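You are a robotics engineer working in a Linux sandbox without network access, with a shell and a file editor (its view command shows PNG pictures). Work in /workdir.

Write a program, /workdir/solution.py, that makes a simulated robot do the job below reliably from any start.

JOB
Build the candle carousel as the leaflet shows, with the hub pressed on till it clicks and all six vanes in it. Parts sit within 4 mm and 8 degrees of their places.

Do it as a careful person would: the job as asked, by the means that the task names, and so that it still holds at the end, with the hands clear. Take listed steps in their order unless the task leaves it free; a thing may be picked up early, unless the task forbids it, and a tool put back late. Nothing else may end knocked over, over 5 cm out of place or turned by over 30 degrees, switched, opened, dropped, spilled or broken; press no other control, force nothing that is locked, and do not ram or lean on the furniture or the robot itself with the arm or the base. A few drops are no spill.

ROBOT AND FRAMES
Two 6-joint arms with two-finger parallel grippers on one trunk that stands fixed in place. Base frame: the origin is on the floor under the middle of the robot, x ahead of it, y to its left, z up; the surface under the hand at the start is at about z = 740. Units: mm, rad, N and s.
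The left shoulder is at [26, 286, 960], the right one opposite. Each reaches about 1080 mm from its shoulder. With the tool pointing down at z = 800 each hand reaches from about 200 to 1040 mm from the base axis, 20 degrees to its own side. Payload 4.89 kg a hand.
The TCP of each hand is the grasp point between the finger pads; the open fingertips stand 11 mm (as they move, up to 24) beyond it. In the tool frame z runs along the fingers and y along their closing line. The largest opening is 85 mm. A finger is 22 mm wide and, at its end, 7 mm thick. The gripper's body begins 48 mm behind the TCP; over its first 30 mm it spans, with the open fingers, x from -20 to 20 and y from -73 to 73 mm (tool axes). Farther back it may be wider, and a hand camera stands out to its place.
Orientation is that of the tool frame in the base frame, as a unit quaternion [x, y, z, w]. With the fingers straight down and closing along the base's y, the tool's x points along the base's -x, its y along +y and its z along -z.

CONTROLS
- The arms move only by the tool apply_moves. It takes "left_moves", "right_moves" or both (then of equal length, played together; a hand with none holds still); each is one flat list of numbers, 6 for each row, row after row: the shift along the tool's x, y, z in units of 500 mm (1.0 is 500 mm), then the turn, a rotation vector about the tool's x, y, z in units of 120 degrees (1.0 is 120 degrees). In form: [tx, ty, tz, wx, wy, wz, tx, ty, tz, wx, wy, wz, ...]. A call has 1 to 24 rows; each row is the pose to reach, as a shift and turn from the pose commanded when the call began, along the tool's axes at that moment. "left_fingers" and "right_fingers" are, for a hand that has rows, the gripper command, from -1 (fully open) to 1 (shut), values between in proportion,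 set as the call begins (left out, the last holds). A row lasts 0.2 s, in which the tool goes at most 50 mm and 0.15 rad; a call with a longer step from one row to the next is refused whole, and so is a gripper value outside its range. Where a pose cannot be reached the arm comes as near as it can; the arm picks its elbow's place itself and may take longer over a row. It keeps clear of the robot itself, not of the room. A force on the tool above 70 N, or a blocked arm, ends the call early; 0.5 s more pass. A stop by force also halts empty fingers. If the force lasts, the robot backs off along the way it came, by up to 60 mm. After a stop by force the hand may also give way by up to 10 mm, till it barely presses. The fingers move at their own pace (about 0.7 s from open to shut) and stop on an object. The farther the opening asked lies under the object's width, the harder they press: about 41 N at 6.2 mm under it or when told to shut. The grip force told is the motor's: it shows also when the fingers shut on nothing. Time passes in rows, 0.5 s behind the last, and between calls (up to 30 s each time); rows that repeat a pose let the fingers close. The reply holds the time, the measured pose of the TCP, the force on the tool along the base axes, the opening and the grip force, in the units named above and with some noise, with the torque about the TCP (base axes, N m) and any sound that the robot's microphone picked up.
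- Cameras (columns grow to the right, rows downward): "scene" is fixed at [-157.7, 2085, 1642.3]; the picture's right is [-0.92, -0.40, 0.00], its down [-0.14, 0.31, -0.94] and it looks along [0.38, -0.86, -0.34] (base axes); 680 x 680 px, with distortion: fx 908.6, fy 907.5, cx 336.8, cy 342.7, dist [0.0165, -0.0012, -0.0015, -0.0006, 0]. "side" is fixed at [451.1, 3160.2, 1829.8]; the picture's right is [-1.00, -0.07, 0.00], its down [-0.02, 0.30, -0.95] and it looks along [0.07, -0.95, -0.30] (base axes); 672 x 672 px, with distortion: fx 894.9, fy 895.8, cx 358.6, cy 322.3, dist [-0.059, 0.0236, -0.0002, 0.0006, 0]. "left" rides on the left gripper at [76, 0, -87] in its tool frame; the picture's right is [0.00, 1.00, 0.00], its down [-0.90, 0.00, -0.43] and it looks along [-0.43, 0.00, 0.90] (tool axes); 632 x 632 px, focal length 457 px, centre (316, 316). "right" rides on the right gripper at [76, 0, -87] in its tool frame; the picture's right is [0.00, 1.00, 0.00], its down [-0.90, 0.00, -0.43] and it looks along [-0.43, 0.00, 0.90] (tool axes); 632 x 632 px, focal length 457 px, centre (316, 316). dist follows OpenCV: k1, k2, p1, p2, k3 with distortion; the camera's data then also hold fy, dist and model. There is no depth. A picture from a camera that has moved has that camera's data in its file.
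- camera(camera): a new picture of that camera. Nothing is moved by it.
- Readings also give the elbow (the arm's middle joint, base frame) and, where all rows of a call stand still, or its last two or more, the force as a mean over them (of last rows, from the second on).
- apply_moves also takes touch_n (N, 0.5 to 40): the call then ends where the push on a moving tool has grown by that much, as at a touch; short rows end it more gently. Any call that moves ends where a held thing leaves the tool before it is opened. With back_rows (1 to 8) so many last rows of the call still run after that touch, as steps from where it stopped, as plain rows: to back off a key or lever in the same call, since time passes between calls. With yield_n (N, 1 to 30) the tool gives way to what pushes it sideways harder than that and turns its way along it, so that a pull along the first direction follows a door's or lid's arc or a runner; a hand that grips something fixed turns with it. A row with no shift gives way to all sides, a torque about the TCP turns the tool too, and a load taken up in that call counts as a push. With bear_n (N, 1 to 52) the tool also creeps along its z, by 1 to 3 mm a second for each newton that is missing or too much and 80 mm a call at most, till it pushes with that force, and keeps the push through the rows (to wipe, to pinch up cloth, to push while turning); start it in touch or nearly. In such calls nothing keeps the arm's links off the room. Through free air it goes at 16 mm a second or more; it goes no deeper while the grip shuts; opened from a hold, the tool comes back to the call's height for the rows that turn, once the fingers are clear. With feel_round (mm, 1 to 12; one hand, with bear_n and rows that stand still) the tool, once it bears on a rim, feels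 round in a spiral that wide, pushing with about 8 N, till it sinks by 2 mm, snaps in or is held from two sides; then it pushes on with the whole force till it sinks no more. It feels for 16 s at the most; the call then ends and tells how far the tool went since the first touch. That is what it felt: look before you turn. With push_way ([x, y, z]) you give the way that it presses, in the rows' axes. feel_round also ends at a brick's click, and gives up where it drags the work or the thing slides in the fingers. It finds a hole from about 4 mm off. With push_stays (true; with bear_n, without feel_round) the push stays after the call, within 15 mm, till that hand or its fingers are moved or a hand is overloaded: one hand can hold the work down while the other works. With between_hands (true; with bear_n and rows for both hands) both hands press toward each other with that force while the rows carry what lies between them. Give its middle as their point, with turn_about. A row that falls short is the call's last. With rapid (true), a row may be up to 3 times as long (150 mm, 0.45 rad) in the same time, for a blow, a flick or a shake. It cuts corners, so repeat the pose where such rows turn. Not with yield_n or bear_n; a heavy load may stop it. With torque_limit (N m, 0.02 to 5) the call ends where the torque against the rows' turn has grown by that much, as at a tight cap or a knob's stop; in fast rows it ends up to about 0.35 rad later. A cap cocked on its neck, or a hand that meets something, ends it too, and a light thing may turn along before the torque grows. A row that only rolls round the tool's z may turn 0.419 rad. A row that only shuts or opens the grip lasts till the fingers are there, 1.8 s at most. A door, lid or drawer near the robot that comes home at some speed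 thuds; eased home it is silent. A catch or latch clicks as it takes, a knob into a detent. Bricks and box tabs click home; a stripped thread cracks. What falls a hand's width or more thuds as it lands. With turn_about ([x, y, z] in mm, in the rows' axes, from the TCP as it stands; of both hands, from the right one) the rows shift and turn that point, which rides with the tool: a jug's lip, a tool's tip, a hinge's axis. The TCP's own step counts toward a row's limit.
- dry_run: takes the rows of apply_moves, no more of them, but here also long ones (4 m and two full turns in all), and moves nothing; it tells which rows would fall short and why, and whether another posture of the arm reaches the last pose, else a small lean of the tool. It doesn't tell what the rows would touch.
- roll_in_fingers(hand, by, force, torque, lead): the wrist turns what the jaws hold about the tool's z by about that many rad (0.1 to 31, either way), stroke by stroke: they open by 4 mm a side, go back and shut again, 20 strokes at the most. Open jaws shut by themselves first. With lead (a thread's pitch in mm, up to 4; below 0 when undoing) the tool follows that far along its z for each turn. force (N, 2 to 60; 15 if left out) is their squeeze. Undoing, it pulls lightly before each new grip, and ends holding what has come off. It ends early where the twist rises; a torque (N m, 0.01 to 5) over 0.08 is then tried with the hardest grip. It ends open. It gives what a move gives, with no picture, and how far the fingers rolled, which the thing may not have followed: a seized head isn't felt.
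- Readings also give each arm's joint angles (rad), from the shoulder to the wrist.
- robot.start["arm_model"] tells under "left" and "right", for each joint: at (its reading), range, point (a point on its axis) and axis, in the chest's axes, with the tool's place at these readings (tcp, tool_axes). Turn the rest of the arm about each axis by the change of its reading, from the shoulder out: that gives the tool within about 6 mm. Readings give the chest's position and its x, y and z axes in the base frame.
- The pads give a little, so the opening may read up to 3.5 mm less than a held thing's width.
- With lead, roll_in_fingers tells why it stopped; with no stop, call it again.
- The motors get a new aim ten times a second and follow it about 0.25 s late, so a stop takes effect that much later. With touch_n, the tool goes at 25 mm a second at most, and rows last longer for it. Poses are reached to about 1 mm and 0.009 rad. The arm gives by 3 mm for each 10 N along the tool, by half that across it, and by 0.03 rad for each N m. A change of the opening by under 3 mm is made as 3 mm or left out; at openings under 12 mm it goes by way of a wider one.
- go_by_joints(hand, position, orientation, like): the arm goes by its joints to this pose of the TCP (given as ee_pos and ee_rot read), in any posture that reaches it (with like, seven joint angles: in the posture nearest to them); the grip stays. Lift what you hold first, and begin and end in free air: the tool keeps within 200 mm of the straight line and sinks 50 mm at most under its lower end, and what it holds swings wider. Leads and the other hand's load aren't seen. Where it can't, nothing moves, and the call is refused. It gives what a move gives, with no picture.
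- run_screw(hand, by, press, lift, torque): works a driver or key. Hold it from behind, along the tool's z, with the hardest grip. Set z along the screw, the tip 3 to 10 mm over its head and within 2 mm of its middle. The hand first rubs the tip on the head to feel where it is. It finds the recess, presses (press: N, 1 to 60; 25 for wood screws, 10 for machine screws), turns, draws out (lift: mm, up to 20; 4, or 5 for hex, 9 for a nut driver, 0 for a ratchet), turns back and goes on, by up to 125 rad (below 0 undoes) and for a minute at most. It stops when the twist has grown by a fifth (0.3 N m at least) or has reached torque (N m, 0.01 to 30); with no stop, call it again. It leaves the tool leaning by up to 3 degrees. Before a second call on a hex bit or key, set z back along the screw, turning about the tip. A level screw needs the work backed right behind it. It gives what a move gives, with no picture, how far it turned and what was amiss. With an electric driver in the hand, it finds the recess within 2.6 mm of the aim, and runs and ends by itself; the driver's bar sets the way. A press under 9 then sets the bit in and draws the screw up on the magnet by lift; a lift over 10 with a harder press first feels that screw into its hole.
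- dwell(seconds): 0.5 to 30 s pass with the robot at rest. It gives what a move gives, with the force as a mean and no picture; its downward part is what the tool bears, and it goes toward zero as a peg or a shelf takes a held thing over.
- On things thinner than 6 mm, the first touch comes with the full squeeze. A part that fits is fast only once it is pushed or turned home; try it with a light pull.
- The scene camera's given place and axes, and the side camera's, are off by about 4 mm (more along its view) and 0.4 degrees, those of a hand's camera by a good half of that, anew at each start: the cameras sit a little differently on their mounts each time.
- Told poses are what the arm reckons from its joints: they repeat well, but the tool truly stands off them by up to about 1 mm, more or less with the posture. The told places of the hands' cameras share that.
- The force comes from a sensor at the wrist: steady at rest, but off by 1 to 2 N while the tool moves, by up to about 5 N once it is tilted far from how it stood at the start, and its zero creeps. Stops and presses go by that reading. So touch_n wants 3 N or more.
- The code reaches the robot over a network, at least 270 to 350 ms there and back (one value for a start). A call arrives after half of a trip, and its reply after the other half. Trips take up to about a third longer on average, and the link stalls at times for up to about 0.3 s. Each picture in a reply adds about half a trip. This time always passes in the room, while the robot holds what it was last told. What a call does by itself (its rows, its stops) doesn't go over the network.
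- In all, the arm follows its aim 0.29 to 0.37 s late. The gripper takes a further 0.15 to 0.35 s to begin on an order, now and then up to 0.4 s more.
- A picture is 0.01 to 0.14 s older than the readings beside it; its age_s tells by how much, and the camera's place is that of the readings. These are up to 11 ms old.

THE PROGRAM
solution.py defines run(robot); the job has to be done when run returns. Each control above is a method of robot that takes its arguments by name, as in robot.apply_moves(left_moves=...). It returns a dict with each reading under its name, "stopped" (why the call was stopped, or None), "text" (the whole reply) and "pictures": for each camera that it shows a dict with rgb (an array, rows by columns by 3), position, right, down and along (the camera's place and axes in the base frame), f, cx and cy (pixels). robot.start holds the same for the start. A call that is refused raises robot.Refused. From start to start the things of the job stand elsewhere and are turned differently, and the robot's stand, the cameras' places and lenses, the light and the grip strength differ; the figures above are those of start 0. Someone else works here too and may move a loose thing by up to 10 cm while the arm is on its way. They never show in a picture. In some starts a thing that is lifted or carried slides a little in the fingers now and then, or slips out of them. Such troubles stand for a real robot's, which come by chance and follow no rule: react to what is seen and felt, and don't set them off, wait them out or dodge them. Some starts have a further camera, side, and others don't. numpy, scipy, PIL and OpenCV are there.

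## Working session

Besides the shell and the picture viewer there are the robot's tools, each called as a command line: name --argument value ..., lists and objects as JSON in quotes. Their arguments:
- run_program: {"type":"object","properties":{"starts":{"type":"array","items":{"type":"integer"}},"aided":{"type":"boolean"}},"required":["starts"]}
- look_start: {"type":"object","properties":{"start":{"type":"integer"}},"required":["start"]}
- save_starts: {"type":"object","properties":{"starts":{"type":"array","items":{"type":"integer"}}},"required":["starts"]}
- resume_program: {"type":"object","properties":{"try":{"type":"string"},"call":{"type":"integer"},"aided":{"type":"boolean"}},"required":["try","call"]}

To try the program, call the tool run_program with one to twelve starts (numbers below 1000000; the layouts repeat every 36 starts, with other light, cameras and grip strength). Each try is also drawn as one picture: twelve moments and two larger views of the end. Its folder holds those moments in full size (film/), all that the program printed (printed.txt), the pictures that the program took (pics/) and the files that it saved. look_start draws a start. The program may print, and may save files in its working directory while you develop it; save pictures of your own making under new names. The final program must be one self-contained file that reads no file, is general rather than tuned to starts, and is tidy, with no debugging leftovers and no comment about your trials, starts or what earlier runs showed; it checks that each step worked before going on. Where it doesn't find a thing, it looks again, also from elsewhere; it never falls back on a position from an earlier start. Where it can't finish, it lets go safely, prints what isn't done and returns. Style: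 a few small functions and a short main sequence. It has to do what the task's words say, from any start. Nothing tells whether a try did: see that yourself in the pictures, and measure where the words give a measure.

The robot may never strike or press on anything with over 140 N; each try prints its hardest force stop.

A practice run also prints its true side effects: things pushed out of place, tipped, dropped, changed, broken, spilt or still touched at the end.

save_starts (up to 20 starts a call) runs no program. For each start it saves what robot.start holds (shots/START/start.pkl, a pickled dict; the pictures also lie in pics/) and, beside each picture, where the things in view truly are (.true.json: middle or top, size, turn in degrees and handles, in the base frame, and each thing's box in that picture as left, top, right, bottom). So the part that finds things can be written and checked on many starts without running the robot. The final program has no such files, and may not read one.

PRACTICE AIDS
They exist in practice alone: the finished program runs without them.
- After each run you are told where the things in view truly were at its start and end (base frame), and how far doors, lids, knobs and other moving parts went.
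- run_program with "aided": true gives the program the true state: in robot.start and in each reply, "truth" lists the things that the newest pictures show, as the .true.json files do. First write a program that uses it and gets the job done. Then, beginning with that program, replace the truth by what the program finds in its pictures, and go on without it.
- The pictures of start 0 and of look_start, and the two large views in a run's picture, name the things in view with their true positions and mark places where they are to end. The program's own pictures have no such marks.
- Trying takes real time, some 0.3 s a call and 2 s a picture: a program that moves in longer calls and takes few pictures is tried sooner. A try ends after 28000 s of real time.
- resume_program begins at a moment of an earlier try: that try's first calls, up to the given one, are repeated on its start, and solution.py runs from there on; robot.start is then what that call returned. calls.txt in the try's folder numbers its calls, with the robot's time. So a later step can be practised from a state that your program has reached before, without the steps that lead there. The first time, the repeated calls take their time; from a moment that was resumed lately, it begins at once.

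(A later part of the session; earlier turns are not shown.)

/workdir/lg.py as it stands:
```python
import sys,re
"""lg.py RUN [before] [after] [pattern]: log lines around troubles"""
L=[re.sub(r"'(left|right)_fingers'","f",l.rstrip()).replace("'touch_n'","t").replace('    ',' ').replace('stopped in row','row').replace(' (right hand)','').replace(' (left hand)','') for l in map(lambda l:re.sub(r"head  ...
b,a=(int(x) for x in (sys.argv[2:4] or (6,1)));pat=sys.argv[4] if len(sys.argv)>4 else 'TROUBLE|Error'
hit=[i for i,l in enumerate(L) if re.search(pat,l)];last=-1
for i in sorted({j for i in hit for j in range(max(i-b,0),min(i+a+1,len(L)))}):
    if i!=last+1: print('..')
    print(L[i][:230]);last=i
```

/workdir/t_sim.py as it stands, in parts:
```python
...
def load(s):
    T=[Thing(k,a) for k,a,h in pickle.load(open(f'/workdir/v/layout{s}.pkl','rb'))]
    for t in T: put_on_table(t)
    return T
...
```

```bash
cd /workdir && cat src/a_geom.py src/b_shapes.py
```

```text
"""Builds the candle carousel: turntable, figures, candles, posts, yoke, hub and vanes.

The parts are found by colour and fitted by their edges in the hand cameras. Each one is gripped in a way that
suits both where it lies and where it goes, measured again in the fingers, lowered by touch and then checked.
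Lengths are in mm, forces in N; poses are 4 x 4 matrices in the robot's base frame.
"""
import collections
import contextlib
import functools
import itertools
import re

import cv2
import numpy as np
from scipy.spatial import ConvexHull, cKDTree
from scipy.spatial.transform import Rotation

TABLE = 740.0
UP = np.array([0.0, 0.0, 1.0])
SIDES = ("left", "right")
inv, norm = np.linalg.inv, np.linalg.norm
random = np.random.default_rng(0)


# ---------------------------------------------------------------- poses

def pose(position=(0, 0, 0), axes=np.eye(3)):
    matrix = np.eye(4)
    matrix[:3, :3], matrix[:3, 3] = axes, position
    return matrix


def shift(x=0.0, y=0.0, z=0.0):
    return pose((x, y, z))


def turn(axis, degrees):
    i, j = {"x": (1, 2), "y": (2, 0), "z": (0, 1)}[axis]
    matrix, cos, sin = np.eye(4), np.cos(np.radians(degrees)), np.sin(np.radians(degrees))
    matrix[i, i], matrix[i, j], matrix[j, i], matrix[j, j] = cos, -sin, sin, cos
    return matrix


def twist(step):
    """The pose of a shift followed by a rotation vector."""
    return pose(step[:3], Rotation.from_rotvec(step[3:]).as_matrix())


def untwist(matrix):
    return np.r_[matrix[:3, 3], Rotation.from_matrix(matrix[:3, :3]).as_rotvec()]


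def apply(matrix, points):
    return np.asarray(points) @ matrix[:3, :3].T + matrix[:3, 3]


def unit(vectors):
    return vectors / (norm(vectors, axis=-1, keepdims=True) + 1e-9)


def offset(a, b):
    """How far apart two poses are."""
    return norm((a - b)[:3, 3])


def heading(vector):
    return np.degrees(np.arctan2(vector[1], vector[0]))


def angle(a, b):
    return np.degrees(np.arccos(np.clip(unit(a) @ unit(b), -1, 1)))


def around(count, radius, first=0.0):
    """Poses evenly spread on a circle, their x axes pointing outward."""
    return [turn("z", first + 360 * i / count) @ shift(radius) for i in range(count)]


# ---------------------------------------------------------------- shapes of the parts

# Shades of each colour: the logarithms of red over green, blue over green and brightness, less those of the table.
SHADES = {
    "table": [(0, 0, 0), (0.05, 0.04, 0.4), (0, 0, -0.7), (-0.07, -0.05, -0.2)],
    "green": [(-0.42, -0.3, -0.55), (-0.25, -0.18, -0.3)],
    "red": [(1.15, 0.08, -0.3), (0.7, 0.13, 0.1), (0.48, 0.14, 0.25), (1.0, -0.1, -0.5)],
    "wood": [(0.33, -0.18, 0.1), (0.26, -0.07, 0.4), (0.37, -0.3, -0.4)],
    "brown": [(0.55, -0.14, -0.1), (0.43, -0.03, 0.1), (0.58, -0.3, -0.6)],
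    "brass": [(0.42, -0.6, -0.1), (0.65, -1.2, -0.8)],
    "white": [(0.17, 0.14, 0.5), (0.2, 0.08, 0.6)],
    "black": [(0.15, 0.15, -0.6), (0.2, 0.1, -1.6)],
}
COLOURS = list(SHADES)
WOOD, WHITE, UNKNOWN = COLOURS.index("wood"), COLOURS.index("white"), len(COLOURS)


def level(outline, z, at=np.eye(4)):
    return apply(at, np.c_[outline, np.full(len(outline), z)])


def circle(radius, count=None, first=0.0):
    count = count or (24 if radius < 16 else 64)
    angles = np.radians(first) + np.arange(count) * 2 * np.pi / count
    return radius * np.c_[np.cos(angles), np.sin(angles)]


def oblong(x0, x1, y0, y1):
    return np.array([[x0, y0], [x1, y0], [x1, y1], [x0, y1]], float)


def square(half):
    return oblong(-half, half, -half, half)


def lathe(colour, profile, at=np.eye(4)):
    """A turned piece from (radius, height) pairs."""
    count = len(circle(max(radius for radius, _ in profile)))
    return colour, np.array([level(circle(radius, count), z, at) for radius, z in profile])


def ball(colour, radius, z):
    return lathe(colour, circle(radius, 16, -56.25)[:6] + (0, z))


def prism(colour, outline, z0, z1, at=np.eye(4)):
    return colour, np.array([level(outline, z0, at), level(outline, z1, at)])


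def mirrored(half):
    """A closed outline from its half below the x axis."""
    return np.array(half + [(x, -y) for x, y in reversed(half)], float)


def mixed(rows):
    """The rows in an order in which any first few are an even sample of them all."""
    return rows[np.argsort(np.arange(len(rows)) * 0.618034 % 1)]


Solid = collections.namedtuple("Solid", "planes corners centre radius")


class Shape:
    """Pieces, each a colour and a stack of outlines, and the rims of the holes in them."""

    def __init__(self, pieces, holes=(), spacing=2.5):
        self.solids, edges, skin = [], [], []
        for colour, rings in pieces:
            faces = self.face_normals(rings)
            after = np.roll(rings, -1, axis=1)
            edges += [self.sample(rings, after, faces[:-1], faces[1:], spacing),
                      self.sample(rings[:-1], rings[1:], faces[1:-1], np.roll(faces[1:-1], 1, axis=1), spacing)]
            skin.append(self.cover(rings, faces, COLOURS.index(colour), 1.4 * spacing))
            self.solids += [self.convex(np.vstack(pair)) for pair in zip(rings, rings[1:])
                            if norm(pair[0].mean(0) - pair[1].mean(0)) > 0.9]
        for rim in holes:
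            faces = np.tile(UP, (len(rim), 1))
            edges.append(self.sample(rim, np.roll(rim, -1, axis=0), faces, -faces, 0.6 * spacing))
        self.edges, self.skin = mixed(np.vstack(edges)), mixed(np.vstack(skin))
        self.points, self.colours = self.skin[:, :3], self.skin[:, 6].astype(int)
        self.corners = np.vstack([solid.corners for solid in self.solids])
        self.centre = (self.corners.min(0) + self.corners.max(0)) / 2
        self.radius = norm(self.corners - self.centre, axis=1).max()

    def distance(self, points):
        """How far each point is from the shape, negative inside; beside an edge it comes out a little short."""
        return np.min([(points @ planes[:, :3].T + planes[:, 3]).max(1) for planes, *_ in self.solids], axis=0)

    @staticmethod
    def face_normals(rings):
        after = np.roll(rings, -1, axis=1)
        walls = unit(np.cross(after[1:] - rings[:-1], rings[1:] - after[:-1]))
        cap = np.broadcast_to(unit(rings[-1].mean(0) - rings[0].mean(0)), rings[:1].shape)
        return np.vstack([-cap, walls, cap])

    @staticmethod
    def sample(starts, ends, faces, others, spacing):
        """Rows of point, direction and the normals of the two faces that meet there."""
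        starts, ends, faces, others = (a.reshape(-1, 3) for a in (starts, ends, faces, others))
        total = np.r_[0, np.cumsum(norm(ends - starts, axis=1))]
        places = np.arange(spacing / 2, total[-1], spacing)
        i = np.searchsorted(total, places) - 1
        along = unit(ends - starts)[i]
        return np.hstack([starts[i] + along * (places - total[i])[:, None], along, faces[i], others[i]])

    @staticmethod
    def cover(rings, faces, colour, spacing):
        """Rows of point, normal and colour all over the surface."""
        ends = np.broadcast_to(rings.mean(1, keepdims=True), rings.shape)
        rings = np.vstack([ends[:1], rings, ends[-1:]])
        after, rows = np.roll(rings, -1, axis=1), []
        across = int(norm(after - rings, axis=2).max() / spacing) + 2
        for k in range(len(rings) - 1):
            along = int(norm(rings[k + 1] - rings[k], axis=1).max() / spacing) + 2
            s, t = np.meshgrid(np.linspace(0, 1, 2 * across)[:-1], np.linspace(0, 1, 2 * along))
            s, t = s.reshape(-1, 1, 1), t.reshape(-1, 1, 1)
            points = (1 - t) * ((1 - s) * rings[k] + s * after[k]) + t * ((1 - s) * rings[k + 1] + s * after[k + 1])
            rows.append(np.dstack([points, np.broadcast_to(faces[k], points.shape)]).reshape(-1, 6))
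        rows = random.permutation(np.vstack(rows))
        rows = rows[np.unique(np.round(rows[:, :3] / spacing), axis=0, return_index=True)[1]]
        return np.c_[rows, np.full(len(rows), colour)]

    @staticmethod
    def convex(corners):
        centre = corners.mean(0)
        planes = np.unique(ConvexHull(corners).equations.round(4), axis=0)
        return Solid(planes, corners, centre, norm(corners - centre, axis=1).max())


CUPS, POST_HOLES, POCKETS, SOCKETS = around(4, 80), around(4, 80, 45), around(3, 36), around(6, 20)
RACK_SLOTS = [shift(x, y) for x in (-28, 28) for y in (-82.5, -27.5, 27.5, 82.5)]
TRAY_SLOTS = [turn("z", yaw) @ shift(-15, y) for yaw in (0, 180) for y in range(-115, 116, 46)]
ALONG_X, ALONG_Y = (pose(axes=np.roll(np.eye(3), i, axis=0)) for i in (1, 2))
FOOT = lathe("wood", [(10.2, 0), (11, 0.8), (11, 15.5)])
YOKE_BAR = mirrored([(-93, -7), (-88, -12), (88, -12), (93, -7)])

SHAPES = {
    "base": Shape(
        [prism("brown", square(20), 0, 8), prism("brown", circle(106, 8, 22.5), 8, 28),
         lathe("brass", [(15, 28), (15, 36)])]
        + [lathe("brass", [(13.7, 28), (13.7, 29.7), (9.8, 29.7), (9.8, 44)], at) for at in CUPS],
        [level(circle(4.4), 36)] + [level(circle(7.4), 44, at) for at in CUPS]
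        + [level(circle(5.4), 28, at) for at in POST_HOLES]),
    "turntable": Shape(
        [lathe("wood", [(3, 0), (4, 1), (4, 24.5)]), lathe("red", [(55, 24.5), (55, 34.5)]),
         lathe("wood", [(6, 34.5), (6, 158), (4, 158), (4, 173), (3, 174)])],
        [level(circle(12), 34.5, at) for at in POCKETS]),
    "snowman": Shape(
        [FOOT, ball("white", 12.9, 26.6), ball("white", 9.5, 45.6), lathe("red", [(7.6, 37.2), (7.6, 39)]),
         lathe("black", [(9.5, 53.6), (9.5, 55.4), (5.9, 55.4), (5.9, 63.3), (5.2, 64)])], spacing=2.0),
    "tree": Shape([FOOT, lathe("green", [(14, 19), (8.5, 33), (12, 33), (6.3, 46), (9, 46), (0.9, 63)])], spacing=2.0),
    "candle": Shape([lathe("red", [(6.2, 0), (7, 0.8), (7, 61.5), (1.5, 69)])]),
    "post": Shape(
        [lathe("wood", [(4, 0), (5, 1), (5, 14), (9, 14), (9, 27.5), (6, 32), (8.5, 37), (6.5, 43), (8.1, 60),
                        (8.1, 83), (6.5, 100), (8.5, 106), (6, 111), (9, 115.5), (9, 129), (5, 129), (5, 142),
                        (4, 143)])]),
    "yoke": Shape(
        [prism("brown", YOKE_BAR, 0, 12, turn("z", yaw)) for yaw in (0, 90)],
        [level(circle(7), 12)] + [level(circle(6.05), 12, at) for at in CUPS]),
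    "hub": Shape(
        [lathe("red", [(29, 0), (29, 18)])],
        [level(circle(4.2), 18)] + [level(square(4.3), 18, at) for at in SOCKETS]),
    "vane": Shape(
        [prism("wood", oblong(-6, 38, -6, 6), 0, 12), prism("wood", square(4), -14, 0),
         prism("wood", mirrored([(30, -7), (95, -20), (104, -12)]), -1.2, 1.2, shift(z=6) @ turn("x", 35))],
        spacing=2.0),
    "rack": Shape([prism("wood", oblong(-48, 48, -110, 110), 0, 22)]),
    "tray": Shape([prism("wood", oblong(-35, 35, -135, 135), 0, 22)]),
    "block": Shape([prism("wood", square(35), 0, 28)], [level(circle(4.4), 28)]),
    "leaflet": Shape([prism("white", oblong(0, 297, -210, 210), -8, 0, turn("y", -60))], spacing=6.0),
}

MOUNT = shift(75.7, 0, -87.4) @ turn("y", -25.49) @ turn("z", 90)


def fingertip(gap):
    """How far the fingertips stand beyond the tool's point."""
    return np.sqrt(57.15 ** 2 - (gap / 2 - 5.3) ** 2) - 32.75


@functools.cache
def gripper(gap):
    """The fingers and the palm in the tool's frame."""
    y, z = gap / 2, fingertip(gap)
    back = [(y + 7, z - 37), (y + 14.5, z - 37), (y + 14.5, z - 7), (y + 7, z - 7)]
    links = [(10, -92), (65, -92), (65 + y / 4, -70), (y + 32, z - 45), (y + 17, z - 37), (y + 1, z - 37), (10, -48)]
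    finger = [(oblong(y, y + 7, z - 37, z), 11), (back, 9), (links, 19)]
    return Shape([prism("black", oblong(-40, 40, -100, -48), -20, 20, ALONG_X)]
                 + [prism("black", edge, -half, half, turn("z", yaw) @ ALONG_X) for edge, half in finger for yaw in (0, 180)],
                 spacing=6.0)


@functools.cache
def crate(shape):
    """The box around a shape."""
    (x0, y0, z0), (x1, y1, z1) = shape.corners.min(0), shape.corners.max(0)
    return Shape([prism("wood", oblong(x0, x1, y0, y1), z0, z1)], spacing=8.0)


HOUSING = Shape([("black", np.array([level(circle(radius, 8), z) for radius, z in ((42, -250), (42, -99), (21, -80))])),
                 prism("black", oblong(-57, -20, -19, 19), -120, -81),
                 prism("black", [(-82, 68), (-93, 100), (-116, 92), (-128, 30), (-114, 30)], -17, 17, ALONG_Y)],
                spacing=8.0)
```

```bash
cd /workdir && python3 lg.py 019_start59 16 14 'TROUBLE' | cut -c1-220 | head -70; echo; tail -25 runs/019_start59/log.txt | cut -c1-200; cat t_sim.py
```

```text
..
[352 705s]   err (0.10 -0.00 -0.70) (-0.00 -0.00 0.00)
[353 705s]   fit#189 hub 0.75  d (0.3 -0.2 -0.0 -0.3 -0.2 0.0) at (800.6 -59.8 912.9 -0.9 0.1 -31.1)
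[353 705s]   fit#190 vane 0.71  d (0.5 -0.1 -1.7 -0.8 1.8 -0.2) at (782.9 -48.7 929.2 0.1 1.6 148.7)
[353 705s] == install ('vane',)
[353 705s] plan vane (620.5 207.7 761.8 -4.6 -0.3 -0.0) 0.4s right w12 (18 0 31 180 0 180) cost 3.2; right w12 (18 0 31 180 0 180) cost 6.8;
[354 712s] mv r 24 {f: 0.39} (637.4 209.8 893.6) F(-0.2 -0.2 -0.3) gap 26.0
[355 713s] mv r 1 {f: 0.39} (637.0 210.6 853.2) F(-0.5 0.3 -0.4) gap 26.0
[355 713s]   err (-0.85 0.37 0.06) (0.17 0.18 -0.08)
[356 713s]   fit#191 vane 0.65  d (0.4 0.4 -0.6 1.1 -0.5 -0.2) at (620.9 208.3 760.7 -3.5 -0.8 -0.3)
[357 717s] mv r 3 {t: 5} (638.1 207.4 792.5) F(-0.3 -0.2 -0.3) gap 26.0
[357 717s]   err (-0.42 -0.47 0.36) (-0.11 0.00 0.17)
[358 719s] mv r 1 {f: 1.0} (638.2 207.4 792.7) F(-0.5 -0.2 -0.1) gap 12.0
[358 719s]   err (0.10 -0.00 0.20) (-0.00 -0.11 0.00)
[359 721s] mv r 4  (637.9 207.6 852.3) F(-0.2 -0.5 -0.8) gap 12.0
[359 721s]   err (-0.30 0.20 -0.40) (0.00 -0.00 0.00)
[360 721s]   fit#192 vane 0.60  d (-0.3 0.1 2.0 1.0 -2.1 -0.1) at (621.7 207.7 818.4 -1.1 -2.1 0.0)
[360 721s] TROUBLE the vane did not go into its place
[361 721s]   fit#193 vane 0.61  d (-0.0 0.1 -0.0 0.4 0.0 0.0) at (621.7 207.7 818.3 -1.6 -2.1 0.0)
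[362 721s]   fit#194 vane 0.63  d (-0.0 0.0 -0.0 0.1 0.0 0.1) at (621.7 207.7 818.3 -1.7 -2.1 -0.1)
[363 721s]   fit#195 vane 0.62  d (0.0 -0.0 0.0 0.0 0.0 0.0) at (621.7 207.7 818.3 -1.7 -2.0 -0.1)
[364 721s]   fit#196 vane 0.62  d (0.0 0.0 0.0 0.0 -0.0 0.0) at (621.6 207.7 818.3 -1.8 -2.0 -0.1)
[365 721s]   fit#197 vane 0.64  d (-0.0 0.0 -0.0 0.0 0.0 -0.0) at (621.7 207.7 818.3 -1.8 -2.0 -0.1)
[366 721s]   fit#198 vane 0.62  d (-0.0 -0.0 -0.0 -0.0 -0.0 0.0) at (621.7 207.7 818.3 -1.8 -2.0 -0.1)
[367 721s]   fit#199 vane 0.63  d (0.0 0.0 0.0 0.0 -0.0 -0.0) at (621.7 207.7 818.3 -1.8 -2.0 -0.1)
[368 736s] mv r 24  (574.9 -473.7 1130.2) F(-0.1 0.1 -0.4) gap 12.0
[369 738s] mv r 10  (420.1 -559.4 1100.4) F(0.2 0.2 -0.9) gap 12.0
[369 738s]   err (0.10 0.60 0.40) (0.11 0.23 0.00)

[353 705s]   fit#190 vane 0.71  d (0.5 -0.1 -1.7 -0.8 1.8 -0.2) at (782.9 -48.7 929.2 0.1 1.6 148.7)
[353 705s] == install ('vane',)
[353 705s] plan vane (620.5 207.7 761.8 -4.6 -0.3 -0.0) 0.4s right w12 (18 0 31 180 0 180) cost 3.2; right w12 (18 0 31 180 0 180) cost 6.8;
[354 712s]    mv r 24 {'right_fingers': 0.39} (637.4 209.8 893.6) F(-0.2 -0.2 -0.3) gap 26.0  
[355 713s]    mv r 1 {'right_fingers': 0.39} (637.0 210.6 853.2) F(-0.5 0.3 -0.4) gap 26.0  
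[355 713s]      err (-0.85 0.37 0.06) (0.17 0.18 -0.08)
[356 713s]   fit#191 vane 0.65  d (0.4 0.4 -0.6 1.1 -0.5 -0.2) at (620.9 208.3 760.7 -3.5 -0.8 -0.3)
[357 717s]    mv r 3 {'touch_n': 5} (638.1 207.4 792.5) F(-0.3 -0.2 -0.3) gap 26.0  
[357 717s]      err (-0.42 -0.47 0.36) (-0.11 0.00 0.17)
[358 719s]    mv r 1 {'right_fingers': 1.0} (638.2 207.4 792.7) F(-0.5 -0.2 -0.1) gap 12.0  
[358 719s]      err (0.10 -0.00 0.20) (-0.00 -0.11 0.00)
[359 721s]    mv r 4  (637.9 207.6 852.3) F(-0.2 -0.5 -0.8) gap 12.0  
[359 721s]      err (-0.30 0.20 -0.40) (0.00 -0.00 0.00)
[360 721s]   fit#192 vane 0.60  d (-0.3 0.1 2.0 1.0 -2.1 -0.1) at (621.7 207.7 818.4 -1.1 -2.1 0.0)
[360 721s] TROUBLE the vane did not go into its place
[361 721s]   fit#193 vane 0.61  d (-0.0 0.1 -0.0 0.4 0.0 0.0) at (621.7 207.7 818.3 -1.6 -2.1 0.0)
[362 721s]   fit#194 vane 0.63  d (-0.0 0.0 -0.0 0.1 0.0 0.1) at (621.7 207.7 818.3 -1.7 -2.1 -0.1)
[363 721s]   fit#195 vane 0.62  d (0.0 -0.0 0.0 0.0 0.0 0.0) at (621.7 207.7 818.3 -1.7 -2.0 -0.1)
[364 721s]   fit#196 vane 0.62  d (0.0 0.0 0.0 0.0 -0.0 0.0) at (621.6 207.7 818.3 -1.8 -2.0 -0.1)
[365 721s]   fit#197 vane 0.64  d (-0.0 0.0 -0.0 0.0 0.0 -0.0) at (621.7 207.7 818.3 -1.8 -2.0 -0.1)
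[366 721s]   fit#198 vane 0.62  d (-0.0 -0.0 -0.0 -0.0 -0.0 0.0) at (621.7 207.7 818.3 -1.8 -2.0 -0.1)
[367 721s]   fit#199 vane 0.63  d (0.0 0.0 0.0 0.0 -0.0 -0.0) at (621.7 207.7 818.3 -1.8 -2.0 -0.1)
[368 736s]    mv r 24  (574.9 -473.7 1130.2) F(-0.1 0.1 -0.4) gap 12.0  
[369 738s]    mv r 10  (420.1 -559.4 1100.4) F(0.2 0.2 -0.9) gap 12.0  
[369 738s]      err (0.10 0.60 0.40) (0.11 0.23 0.00)
"""Offline kinematic run of the whole sequence: no vision, all moves succeed. Prints plans and tight spots on the routes."""
from dev import *
import sys
import dev;G=vars(dev)
class Fake(Bench):
    def __init__(s,things):
        s.hands=[Hand(n) for n in SIDES];s.things=things;s.t=0;s.out=[]
        for h in s.hands: h.at=h.downward(720,480,1085,90);h.gap=85;h.weight=0
    def play(s,paths,gap=None,**o):
        for h,p in paths.items():
            for a,b in zip([h.at]+p,p):
                m=untwist(inv(a)@b)
                if norm(m[:3])>49.9 or norm(m[3:])>.149: s.out.append(f'LONGROW{norm(m[:3]):.0f}/{norm(m[3:]):.2f}')
            if min(slack(h.posture(a)) for a in p)<-3: s.out.append(f'LIMIT{min(slack(h.posture(a)) for a in p):.0f}')
            if gap is not None: h.gap=min(gap,85) or s.width
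            if s.travelling:
                room=Room(s.around(h,h.load));q=[x for a,b in zip([h.at]+p,p) for x in line(a,b,15)]
                c=min(room.clearance(h,a,h.gap) for a in q)
                l=min(room.distance(h.load.shape,a@h.load.local,10) for a in q) if h.load else 10
                if min(c,l)<3: s.out.append(f'TIGHT({h.load.kind if h.load else "-"} {c:.0f} {l:.0f})')
            h.at=p[-1]
        s.t+=.2*len(p)+.9
        if o.get('step')==2.5 or o.get('touch_n')==4: pass
    def look(s,h): return h
    travelling=False
def wrapf(name,f):
    old=G[name];G[name]=lambda *a,**k:f(old,*a,**k)
def trav(old,b,*a):
    b.travelling=True;old(b,*a);b.travelling=False
wrapf('travel',trav)
def gr(old,b,part,reach,*a): b.width=reach.grip.width;return old(b,part,reach,*a)
wrapf('grasp',gr)
def check_on(*a): pass

def measure_load(*a): pass
def lower_in(b,reach,nudge):
    reach.hand.at=seating(reach);b.t+=8
    g=reach.grip;c=reach.cost
    if c>9 or reach.hand.load.kind=='vane': b.out.append(f"{reach.hand.load.kind[:2]}{reach.hand.side[0].upper()}{round(np.degrees(np.arctan2(g.tool[2,0],-g.tool[2,2])))}:{c:.0f}")
    return True
def look_around(b,v): b.things.append(BASE[0])
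BASE=[]
G.update(is_there=lambda *a:True,follow_spin=check_on,look_around=look_around,check_on=check_on,measure_load=measure_load,lower_in=lower_in)
def ho(old,b,part,plan): b.out.append(f'H{plan.pick.grip.width}:{plan.pick.cost:.0f}>');old(b,part,plan)
wrapf('hand_over',ho)
def th(old,b,v,r,d): b.out.append(f'TURN{d}{r.hand.side[0]}:{r.cost:.0f}');old(b,v,r,d)
wrapf('turn_hub',th)
def sd(old,b,hand):
    b.out.append('SETDOWN');park(b,b.other(hand));O=b.around(hand,hand.load);spot=spare_spot(O);r=plan_set_down(hand,spot,b.hands,O)
    if r: carry(b,r);hand.at=seating(r)
    else: b.out.append('NOWAY');hand.at=shift(*(spot-hand.load.centre)[:2],0)@hand.at;hand.at=shift(z=TABLE-hand.load.points[:,2].min())@hand.at
    let_go(b,hand)
wrapf('set_down',sd)
def load(s):
    T=[Thing(k,a) for k,a,h in pickle.load(open(f'/workdir/v/layout{s}.pkl','rb'))]
    for t in T: put_on_table(t)
    return T
if __name__=='__main__':
  for s in map(int,sys.argv[1:]):
    b=Fake(load(s));t0=time.time();BASE[:]=of_kind(b.things,'base')
    try:
        G['draw_base_nearer'](b)
        for kinds in STEPS:
            for i in range(30):
                if missing(b,kinds):
                    try: G['install'](b,kinds)
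                    except Trouble as e:
                        if 'open' not in str(e) or b.out.count('SETDOWN')>3: raise
                        free_hands(b)
        for h in b.hands: park(b,h)
    except Trouble as e: b.out.append(f'!!! {e} ({len(missing(b,kinds))} left)')
    pickle.dump([(t.kind,t.at,t.done) for t in b.things],open(f'v/end{s}.pkl','wb'))
    print(s,of_kind(b.things,'base')[0].at[:2,3].round(),f'{time.time()-t0:.0f}s cpu {b.t:.0f}s',' '.join(b.out),flush=True)
```

```bash
cd /workdir && python3 lg.py 019_start57 12 22 'TROUBLE' | cut -c1-220 | head -70; cat dev.py t_drop.py
```

```text
..
[387 794s] mv r 23  (419.4 -560.5 1100.4) F(0.6 1.1 -0.3) gap 26.0
[387 794s]   err (-0.60 -0.50 0.40) (-0.34 -0.23 -0.11)
[388 799s] mv l 18 {f: 0.39} (584.3 198.5 852.9) F(-0.5 0.7 -0.3) gap 26.0
[388 799s]   err (0.25 0.00 0.02) (0.26 -0.10 0.15)
[389 799s]   fit#211 vane 0.64  d (-0.8 -0.3 0.1 -0.8 -0.4 0.3) at (566.2 194.9 761.1 -6.2 -1.2 0.2)
[390 803s] mv l 3 {t: 5} (582.2 194.2 792.4) F(-0.4 0.3 0.2) gap 26.0
[390 803s]   err (-1.69 -0.16 -0.11) (-0.11 -0.00 -0.10)
[391 805s] mv l 1 {f: 1.0} (582.2 194.2 792.4) F(-0.6 0.2 0.3) gap 12.0
[391 805s]   err (0.00 0.00 0.00) (-0.11 -0.00 -0.00)
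[392 807s] mv l 3  (582.5 194.2 852.4) F(-0.8 0.3 -0.9) gap 12.0
[392 807s]   err (0.30 0.00 0.00) (0.11 0.11 -0.00)
[393 807s]   fit#212 vane 0.55  d (-0.3 -0.5 -0.3 -2.2 -1.7 0.1) at (566.9 194.1 821.0 2.2 -1.7 -0.1)
[393 807s] TROUBLE the vane did not go into its place
[394 807s]   fit#213 vane 0.57  d (0.0 0.1 0.0 -0.6 0.0 -0.7) at (567.0 194.1 820.9 2.8 -1.7 0.6)
[394 807s] plan vane (697.6 144.4 758.0 0.0 7.0 -30.0) 1.6s left w12 (23 0 25 180 -15 180) cost 6.1; left w12 (23 0 25 180 -15 180) cost 7.2;
[395 813s] mv l 10  (715.6 135.0 826.6) F(-0.7 0.5 -0.5) gap 12.0
[395 813s]   err (-0.99 0.15 -0.08) (-0.19 0.27 0.20)
[396 816s] mv l 2 {t: 4} (715.4 135.3 782.7) F(-0.8 1.1 0.1) gap 12.0 STOP row 2: touch
[397 818s] mv l 1 {f: 0.39} (716.4 135.3 782.9) F(-1.5 0.8 0.8) gap 26.0
[397 818s]   err (1.00 0.00 0.20) (0.00 -0.00 -0.00)
[398 819s] mv l 2  (715.4 135.3 842.7) F(-1.5 -0.1 -0.9) gap 26.0
[398 819s]   err (-1.00 0.00 -0.20) (0.00 -0.00 -0.00)
[399 822s] mv lr 7  (715.3 135.7 1085.2) F(-1.0 1.0 -1.0) gap 26.0
[400 825s] mv lr 12 {f: -1.0, f: -1.0} (467.5 165.8 1084.4) F(-1.0 0.5 -0.6) gap 85.3
[403 829s] mv lr 9 {f: -1.0, f: -1.0} (466.7 465.3 1084.2) F(-0.4 0.2 -0.6) gap 85.3
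[406 833s] mv lr 8 {f: -1.0, f: -1.0} (746.9 465.4 1083.7) F(-1.2 0.5 -0.1) gap 85.3
[409 837s] mv lr 8 {f: -1.0, f: -1.0} (746.8 165.5 1084.6) F(-1.1 0.9 -0.2) gap 85.3
[412 842s] mv lr 13 {f: -1.0, f: -1.0} (685.9 236.1 1085.2) F(-0.2 0.5 0.1) gap 85.3
[415 845s] mv lr 7 {f: -1.0, f: -1.0} (684.7 495.4 1084.7) F(-1.1 -0.5 -0.7) gap 85.3
[417 845s] found 25 done 19 [('block', '(618 -311 740 0 0 -1)', np.float64(0.84)), ('vane', '(702 157 747 -80 -5 -34)', np.float64(0.7))] [] (0.2 -0.4 -2.3 -3.4 -1.6 0.3) (-0.2 -0.9 0.7 1.4 -2.5 -6.1)
[417 845s] == install ('vane',)
[417 845s] plan vane (702.5 156.5 746.6 -80.3 -4.8 -33.5) 0.0s NONE
[417 845s] plan vane (702.5 156.5 746.6 -80.3 -4.8 -33.5) 1.7s left w27 (-7 -23 -1 90 0 180) cost 3.7; right w12 (23 -0 28 180 15 -0) cost 4.0;
[418 860s] mv r 19  (419.9 -560.5 1100.3) F(0.2 0.4 -0.8) gap 85.3
[418 860s]   err (-0.10 -0.50 0.30) (-0.00 0.34 0.23)
import glob,pickle,time
exec(''.join(open(f).read() for f in sorted(glob.glob('/workdir/src/[a-z]_*.py'))))
class FakeHand:
    def __init__(s,err=np.eye(4),gap=85): s.mount_error=err;s.gap=gap
def draw(view,things,zoom=3,pad=25,others=None,box=None):
    P=[]
    for t in things:
        e=outline(t,view,[o for o in (others or things) if o is not t],most=3000);P.append(view.project(apply(t.at,e[0])))
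    P=np.vstack(P)
    if len(P)==0: return np.zeros((10,10,3),np.uint8)
    lo=np.maximum(P.min(0)-pad,0).astype(int);hi=np.minimum(P.max(0)+pad,631).astype(int)
    if box is not None: lo,hi=np.array(box[:2]),np.array(box[2:])
    if zoom>20: zoom=zoom/max(hi-lo)
    im=cv2.resize(view.rgb[lo[1]:hi[1],lo[0]:hi[0]],None,fx=zoom,fy=zoom,interpolation=cv2.INTER_CUBIC)
    for u in (P-lo+.5)*zoom-.5: cv2.circle(im,(int(round(u[0])),int(round(u[1]))),1,(0,255,255) if zoom>1.5 else (0,0,255),-1 if zoom>1.5 else 0)
    return im
def sheet(ims,out='/workdir/v/m.png',width=1800):
    rows=[[]]
    for i in ims:
        if sum(j.shape[1]+4 for j in rows[-1])+i.shape[1]+4>width and rows[-1]: rows.append([])
        rows[-1].append(i)
    R=[]
    for r in rows:
        h=max(i.shape[0] for i in r);x=np.hstack([np.pad(i,((0,h-i.shape[0]+4),(0,4),(0,0))) for i in r]);R.append(x)
    w=max(x.shape[1] for x in R)
    cv2.imwrite(out,np.vstack([np.pad(x,((0,0),(0,w-x.shape[1]),(0,0))) for x in R])[:,:,::-1])
def show(T): return np.r_[T[:3,3],Rotation.from_matrix(T[:3,:3]).as_euler('xyz',degrees=True)].round(2)
np.set_printoptions(suppress=True,linewidth=170)
import json
NAMES={'carousel base':'base','carousel turntable':'turntable','wooden tree':'tree','wooden snowman':'snowman','turned post':'post','red candle':'candle','cross yoke':'yoke','fan vane':'vane'}
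def truth(s):
    T=[]
    for f in sorted(glob.glob(f'/workdir/shots/{s%36}/pics/*.true.json')):
        for t in json.load(open(f))['things']:
            if not any(t['centre']==u['centre'] for u in T): T.append(t)
    for t in T: t['kind']=NAMES.get(t['name'],t['name'])
    return T
def survey_views(s):
    r=pickle.load(open(sorted(glob.glob(f'/workdir/runs/00[789]_start{s}/survey.pkl'))[-1],'rb'))
    H={n:Hand(n) for n in SIDES};V=[]
    for n,p,g,a in r:
        H[n].gap=g;H[n].at=a;V.append(View(p,H[n]))
    return list(H.values()),V
def load_state(f):
    d=pickle.load(open(f,'rb'));T=[Thing(k,l) for k,l,h,done in d['things']];H=[Hand(n) for n in SIDES]
    for t,(k,l,h,done) in zip(T,d['things']): t.holder=None if h is None else T[h] if isinstance(h,int) else H[SIDES.index(h)];t.done=done
    for h,m in zip(H,d['mounts']): h.mount_error=m
    return T,H
def load_pic(f,H,gap=85):
    p=json.load(open(f+'.json'));p['rgb']=cv2.imread(f+'.png')[:,:,::-1].copy();h=H['right' in f.split('/')[-1]];h.gap=gap
    v=View(p,h);h.at=v.told@inv(MOUNT);return v
def pictures(run):
    """call number -> picture stem"""
    calls=[int(l.split()[0]) for l in open(f'/workdir/runs/{run}/calls.txt') if 'camera' in l]
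    P=[f[:-4] for f in sorted(glob.glob(f'/workdir/runs/{run}/pics/*.png'),key=lambda f:int(f.split('/')[-1].split('_')[0])) if not f.split('/')[-1].startswith('000')]
    return dict(zip(calls[::-1],P[::-1]))
def load_survey(f):
    d,r=pickle.load(open(f,'rb'));T=[Thing(k,l) for k,l,h,done in d['things']];H=[Hand(n) for n in SIDES];V=[]
    for t,(k,l,h,done) in zip(T,d['things']): t.holder=None if h is None else T[h] if isinstance(h,int) else H[SIDES.index(h)];t.done=done
    for h,m in zip(H,d['mounts']): h.mount_error=m
    for n,p,g in r: h=H[SIDES.index(n)];h.gap=g;V.append(View(p,h))
    return T,H,V
PAL=np.uint8([[60,110,70],[0,255,0],[255,0,0],[230,190,120],[120,60,20],[255,200,0],[255,255,255],[0,0,0],[0,0,255]])
def crop(v,t,zoom=4,pad=25,labels=True,others=None):
    P=v.project(t.points);lo=np.clip(P.min(0)-pad,0,600).astype(int);hi=np.clip(P.max(0)+pad,lo+10,631).astype(int)
    a=draw(v,[t],zoom,others=others,box=(*lo,*hi))
    return np.hstack([a,cv2.resize(PAL[v.labels[lo[1]:hi[1],lo[0]:hi[0]]],a.shape[1::-1],interpolation=cv2.INTER_NEAREST)]) if labels else a
"""t_drop.py KIND N [seed]: drop the next part of that kind anywhere, then plan the recovery offline"""
from t_sim import *
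import re
kind,N=sys.argv[1],int(sys.argv[2]);R=np.random.default_rng(int((sys.argv[3:] or [0])[0]));ok=0;res=[]
states=[]
for f in glob.glob('runs/018_*/log.txt'):
    for c,k in re.findall(r'\[(\d+) \d+s\] == install \((.*)\)',open(f).read()):
        if kind in k: states.append(f.replace('log.txt',f'state{c}.pkl'))
states.sort()
for n in range(N):
    f=states[R.integers(len(states))];T,H=load_state(f)
    loose=[t for t in of_kind(T,kind) if not t.done]
    if not loose: continue
    t=loose[R.integers(len(loose))];t.pass_to(None);O=[o for o in T if o is not t];base,=of_kind(T,'base');room=Room(O,-1e9);home=t.centre
    S=list(stances(kind));si=R.integers(len(S))
    while True:
        p=home+(base.centre-home)*R.uniform(0,1.1)+R.normal(0,50,3)
        t.at=shift(p[0],p[1],TABLE)@turn('z',R.uniform(0,360))@S[si][0]
        if room.distance(t.shape,t.at,5)>1 and min(o.distance(t.points).min() for o in O)>1 and t.points[:,0].min()>430: break
    start=t.at.copy();b=Fake(T);kinds=next(k for k in STEPS if kind in k);b.travelling=False
    try:
        for i in range(14):
            if missing(b,kinds):
                try: G['install'](b,kinds)
                except Trouble as e:
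                    if 'open' not in str(e) or b.out.count('SETDOWN')>3: raise
                    free_hands(b)
        good=not missing(b,kinds)
    except Trouble as e: good=False;b.out.append(str(e)[:22])
    gapto=Room(O,-1e9).distance(t.shape,start,60)
    res.append(good)
    if not good or any('TIGHT' in o or 'NOWAY' in o for o in b.out):
        print(kind,n,'OK' if good else 'FAIL',f[9:],'stance',si,show(start).round(),'base',base.centre[:2].round(),f'r {norm((apply(start,t.shape.centre)-base.centre)[:2]):.0f} gap {gapto:.0f}',*[o for o in b.out if not re.match(r'(va|H\d|\w\w[LR])',o)],flush=True)
        pickle.dump((f,T.index(t),start),open(f'v/drop_{kind}{n}.pkl','wb'))
print(kind,sum(res),'of',len(res))
```

```bash
cd /workdir && python3 -c "
import pickle
d=pickle.load(open('shots/0/start.pkl','rb'))
for j in d['arm_model']['right']['joints'] if 'joints' in d['arm_model']['right'] else d['arm_model']['right']: print(j)
"; grep -h -o -E "(out of reach|could not|fell short|as near|short of)[^|]{0,120}" runs/01[89]_*/log.txt | sed -E 's/[0-9.]+/N/g' | sort | uniq -c | sort -rn | head; grep -h -E "reach|short" runs/01[6-9]_*/log.txt | cut -c1-260 | head -12; cat runs/019_start59/calls.txt | tail -5 | cut -c1-300
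```

```text
at
range
point
axis
slides
tcp
tool_axes
365 726.2 s camera
366 727.4 s camera
367 728.6 s camera
368 735.5 s apply_moves
369 738.5 s apply_moves
```

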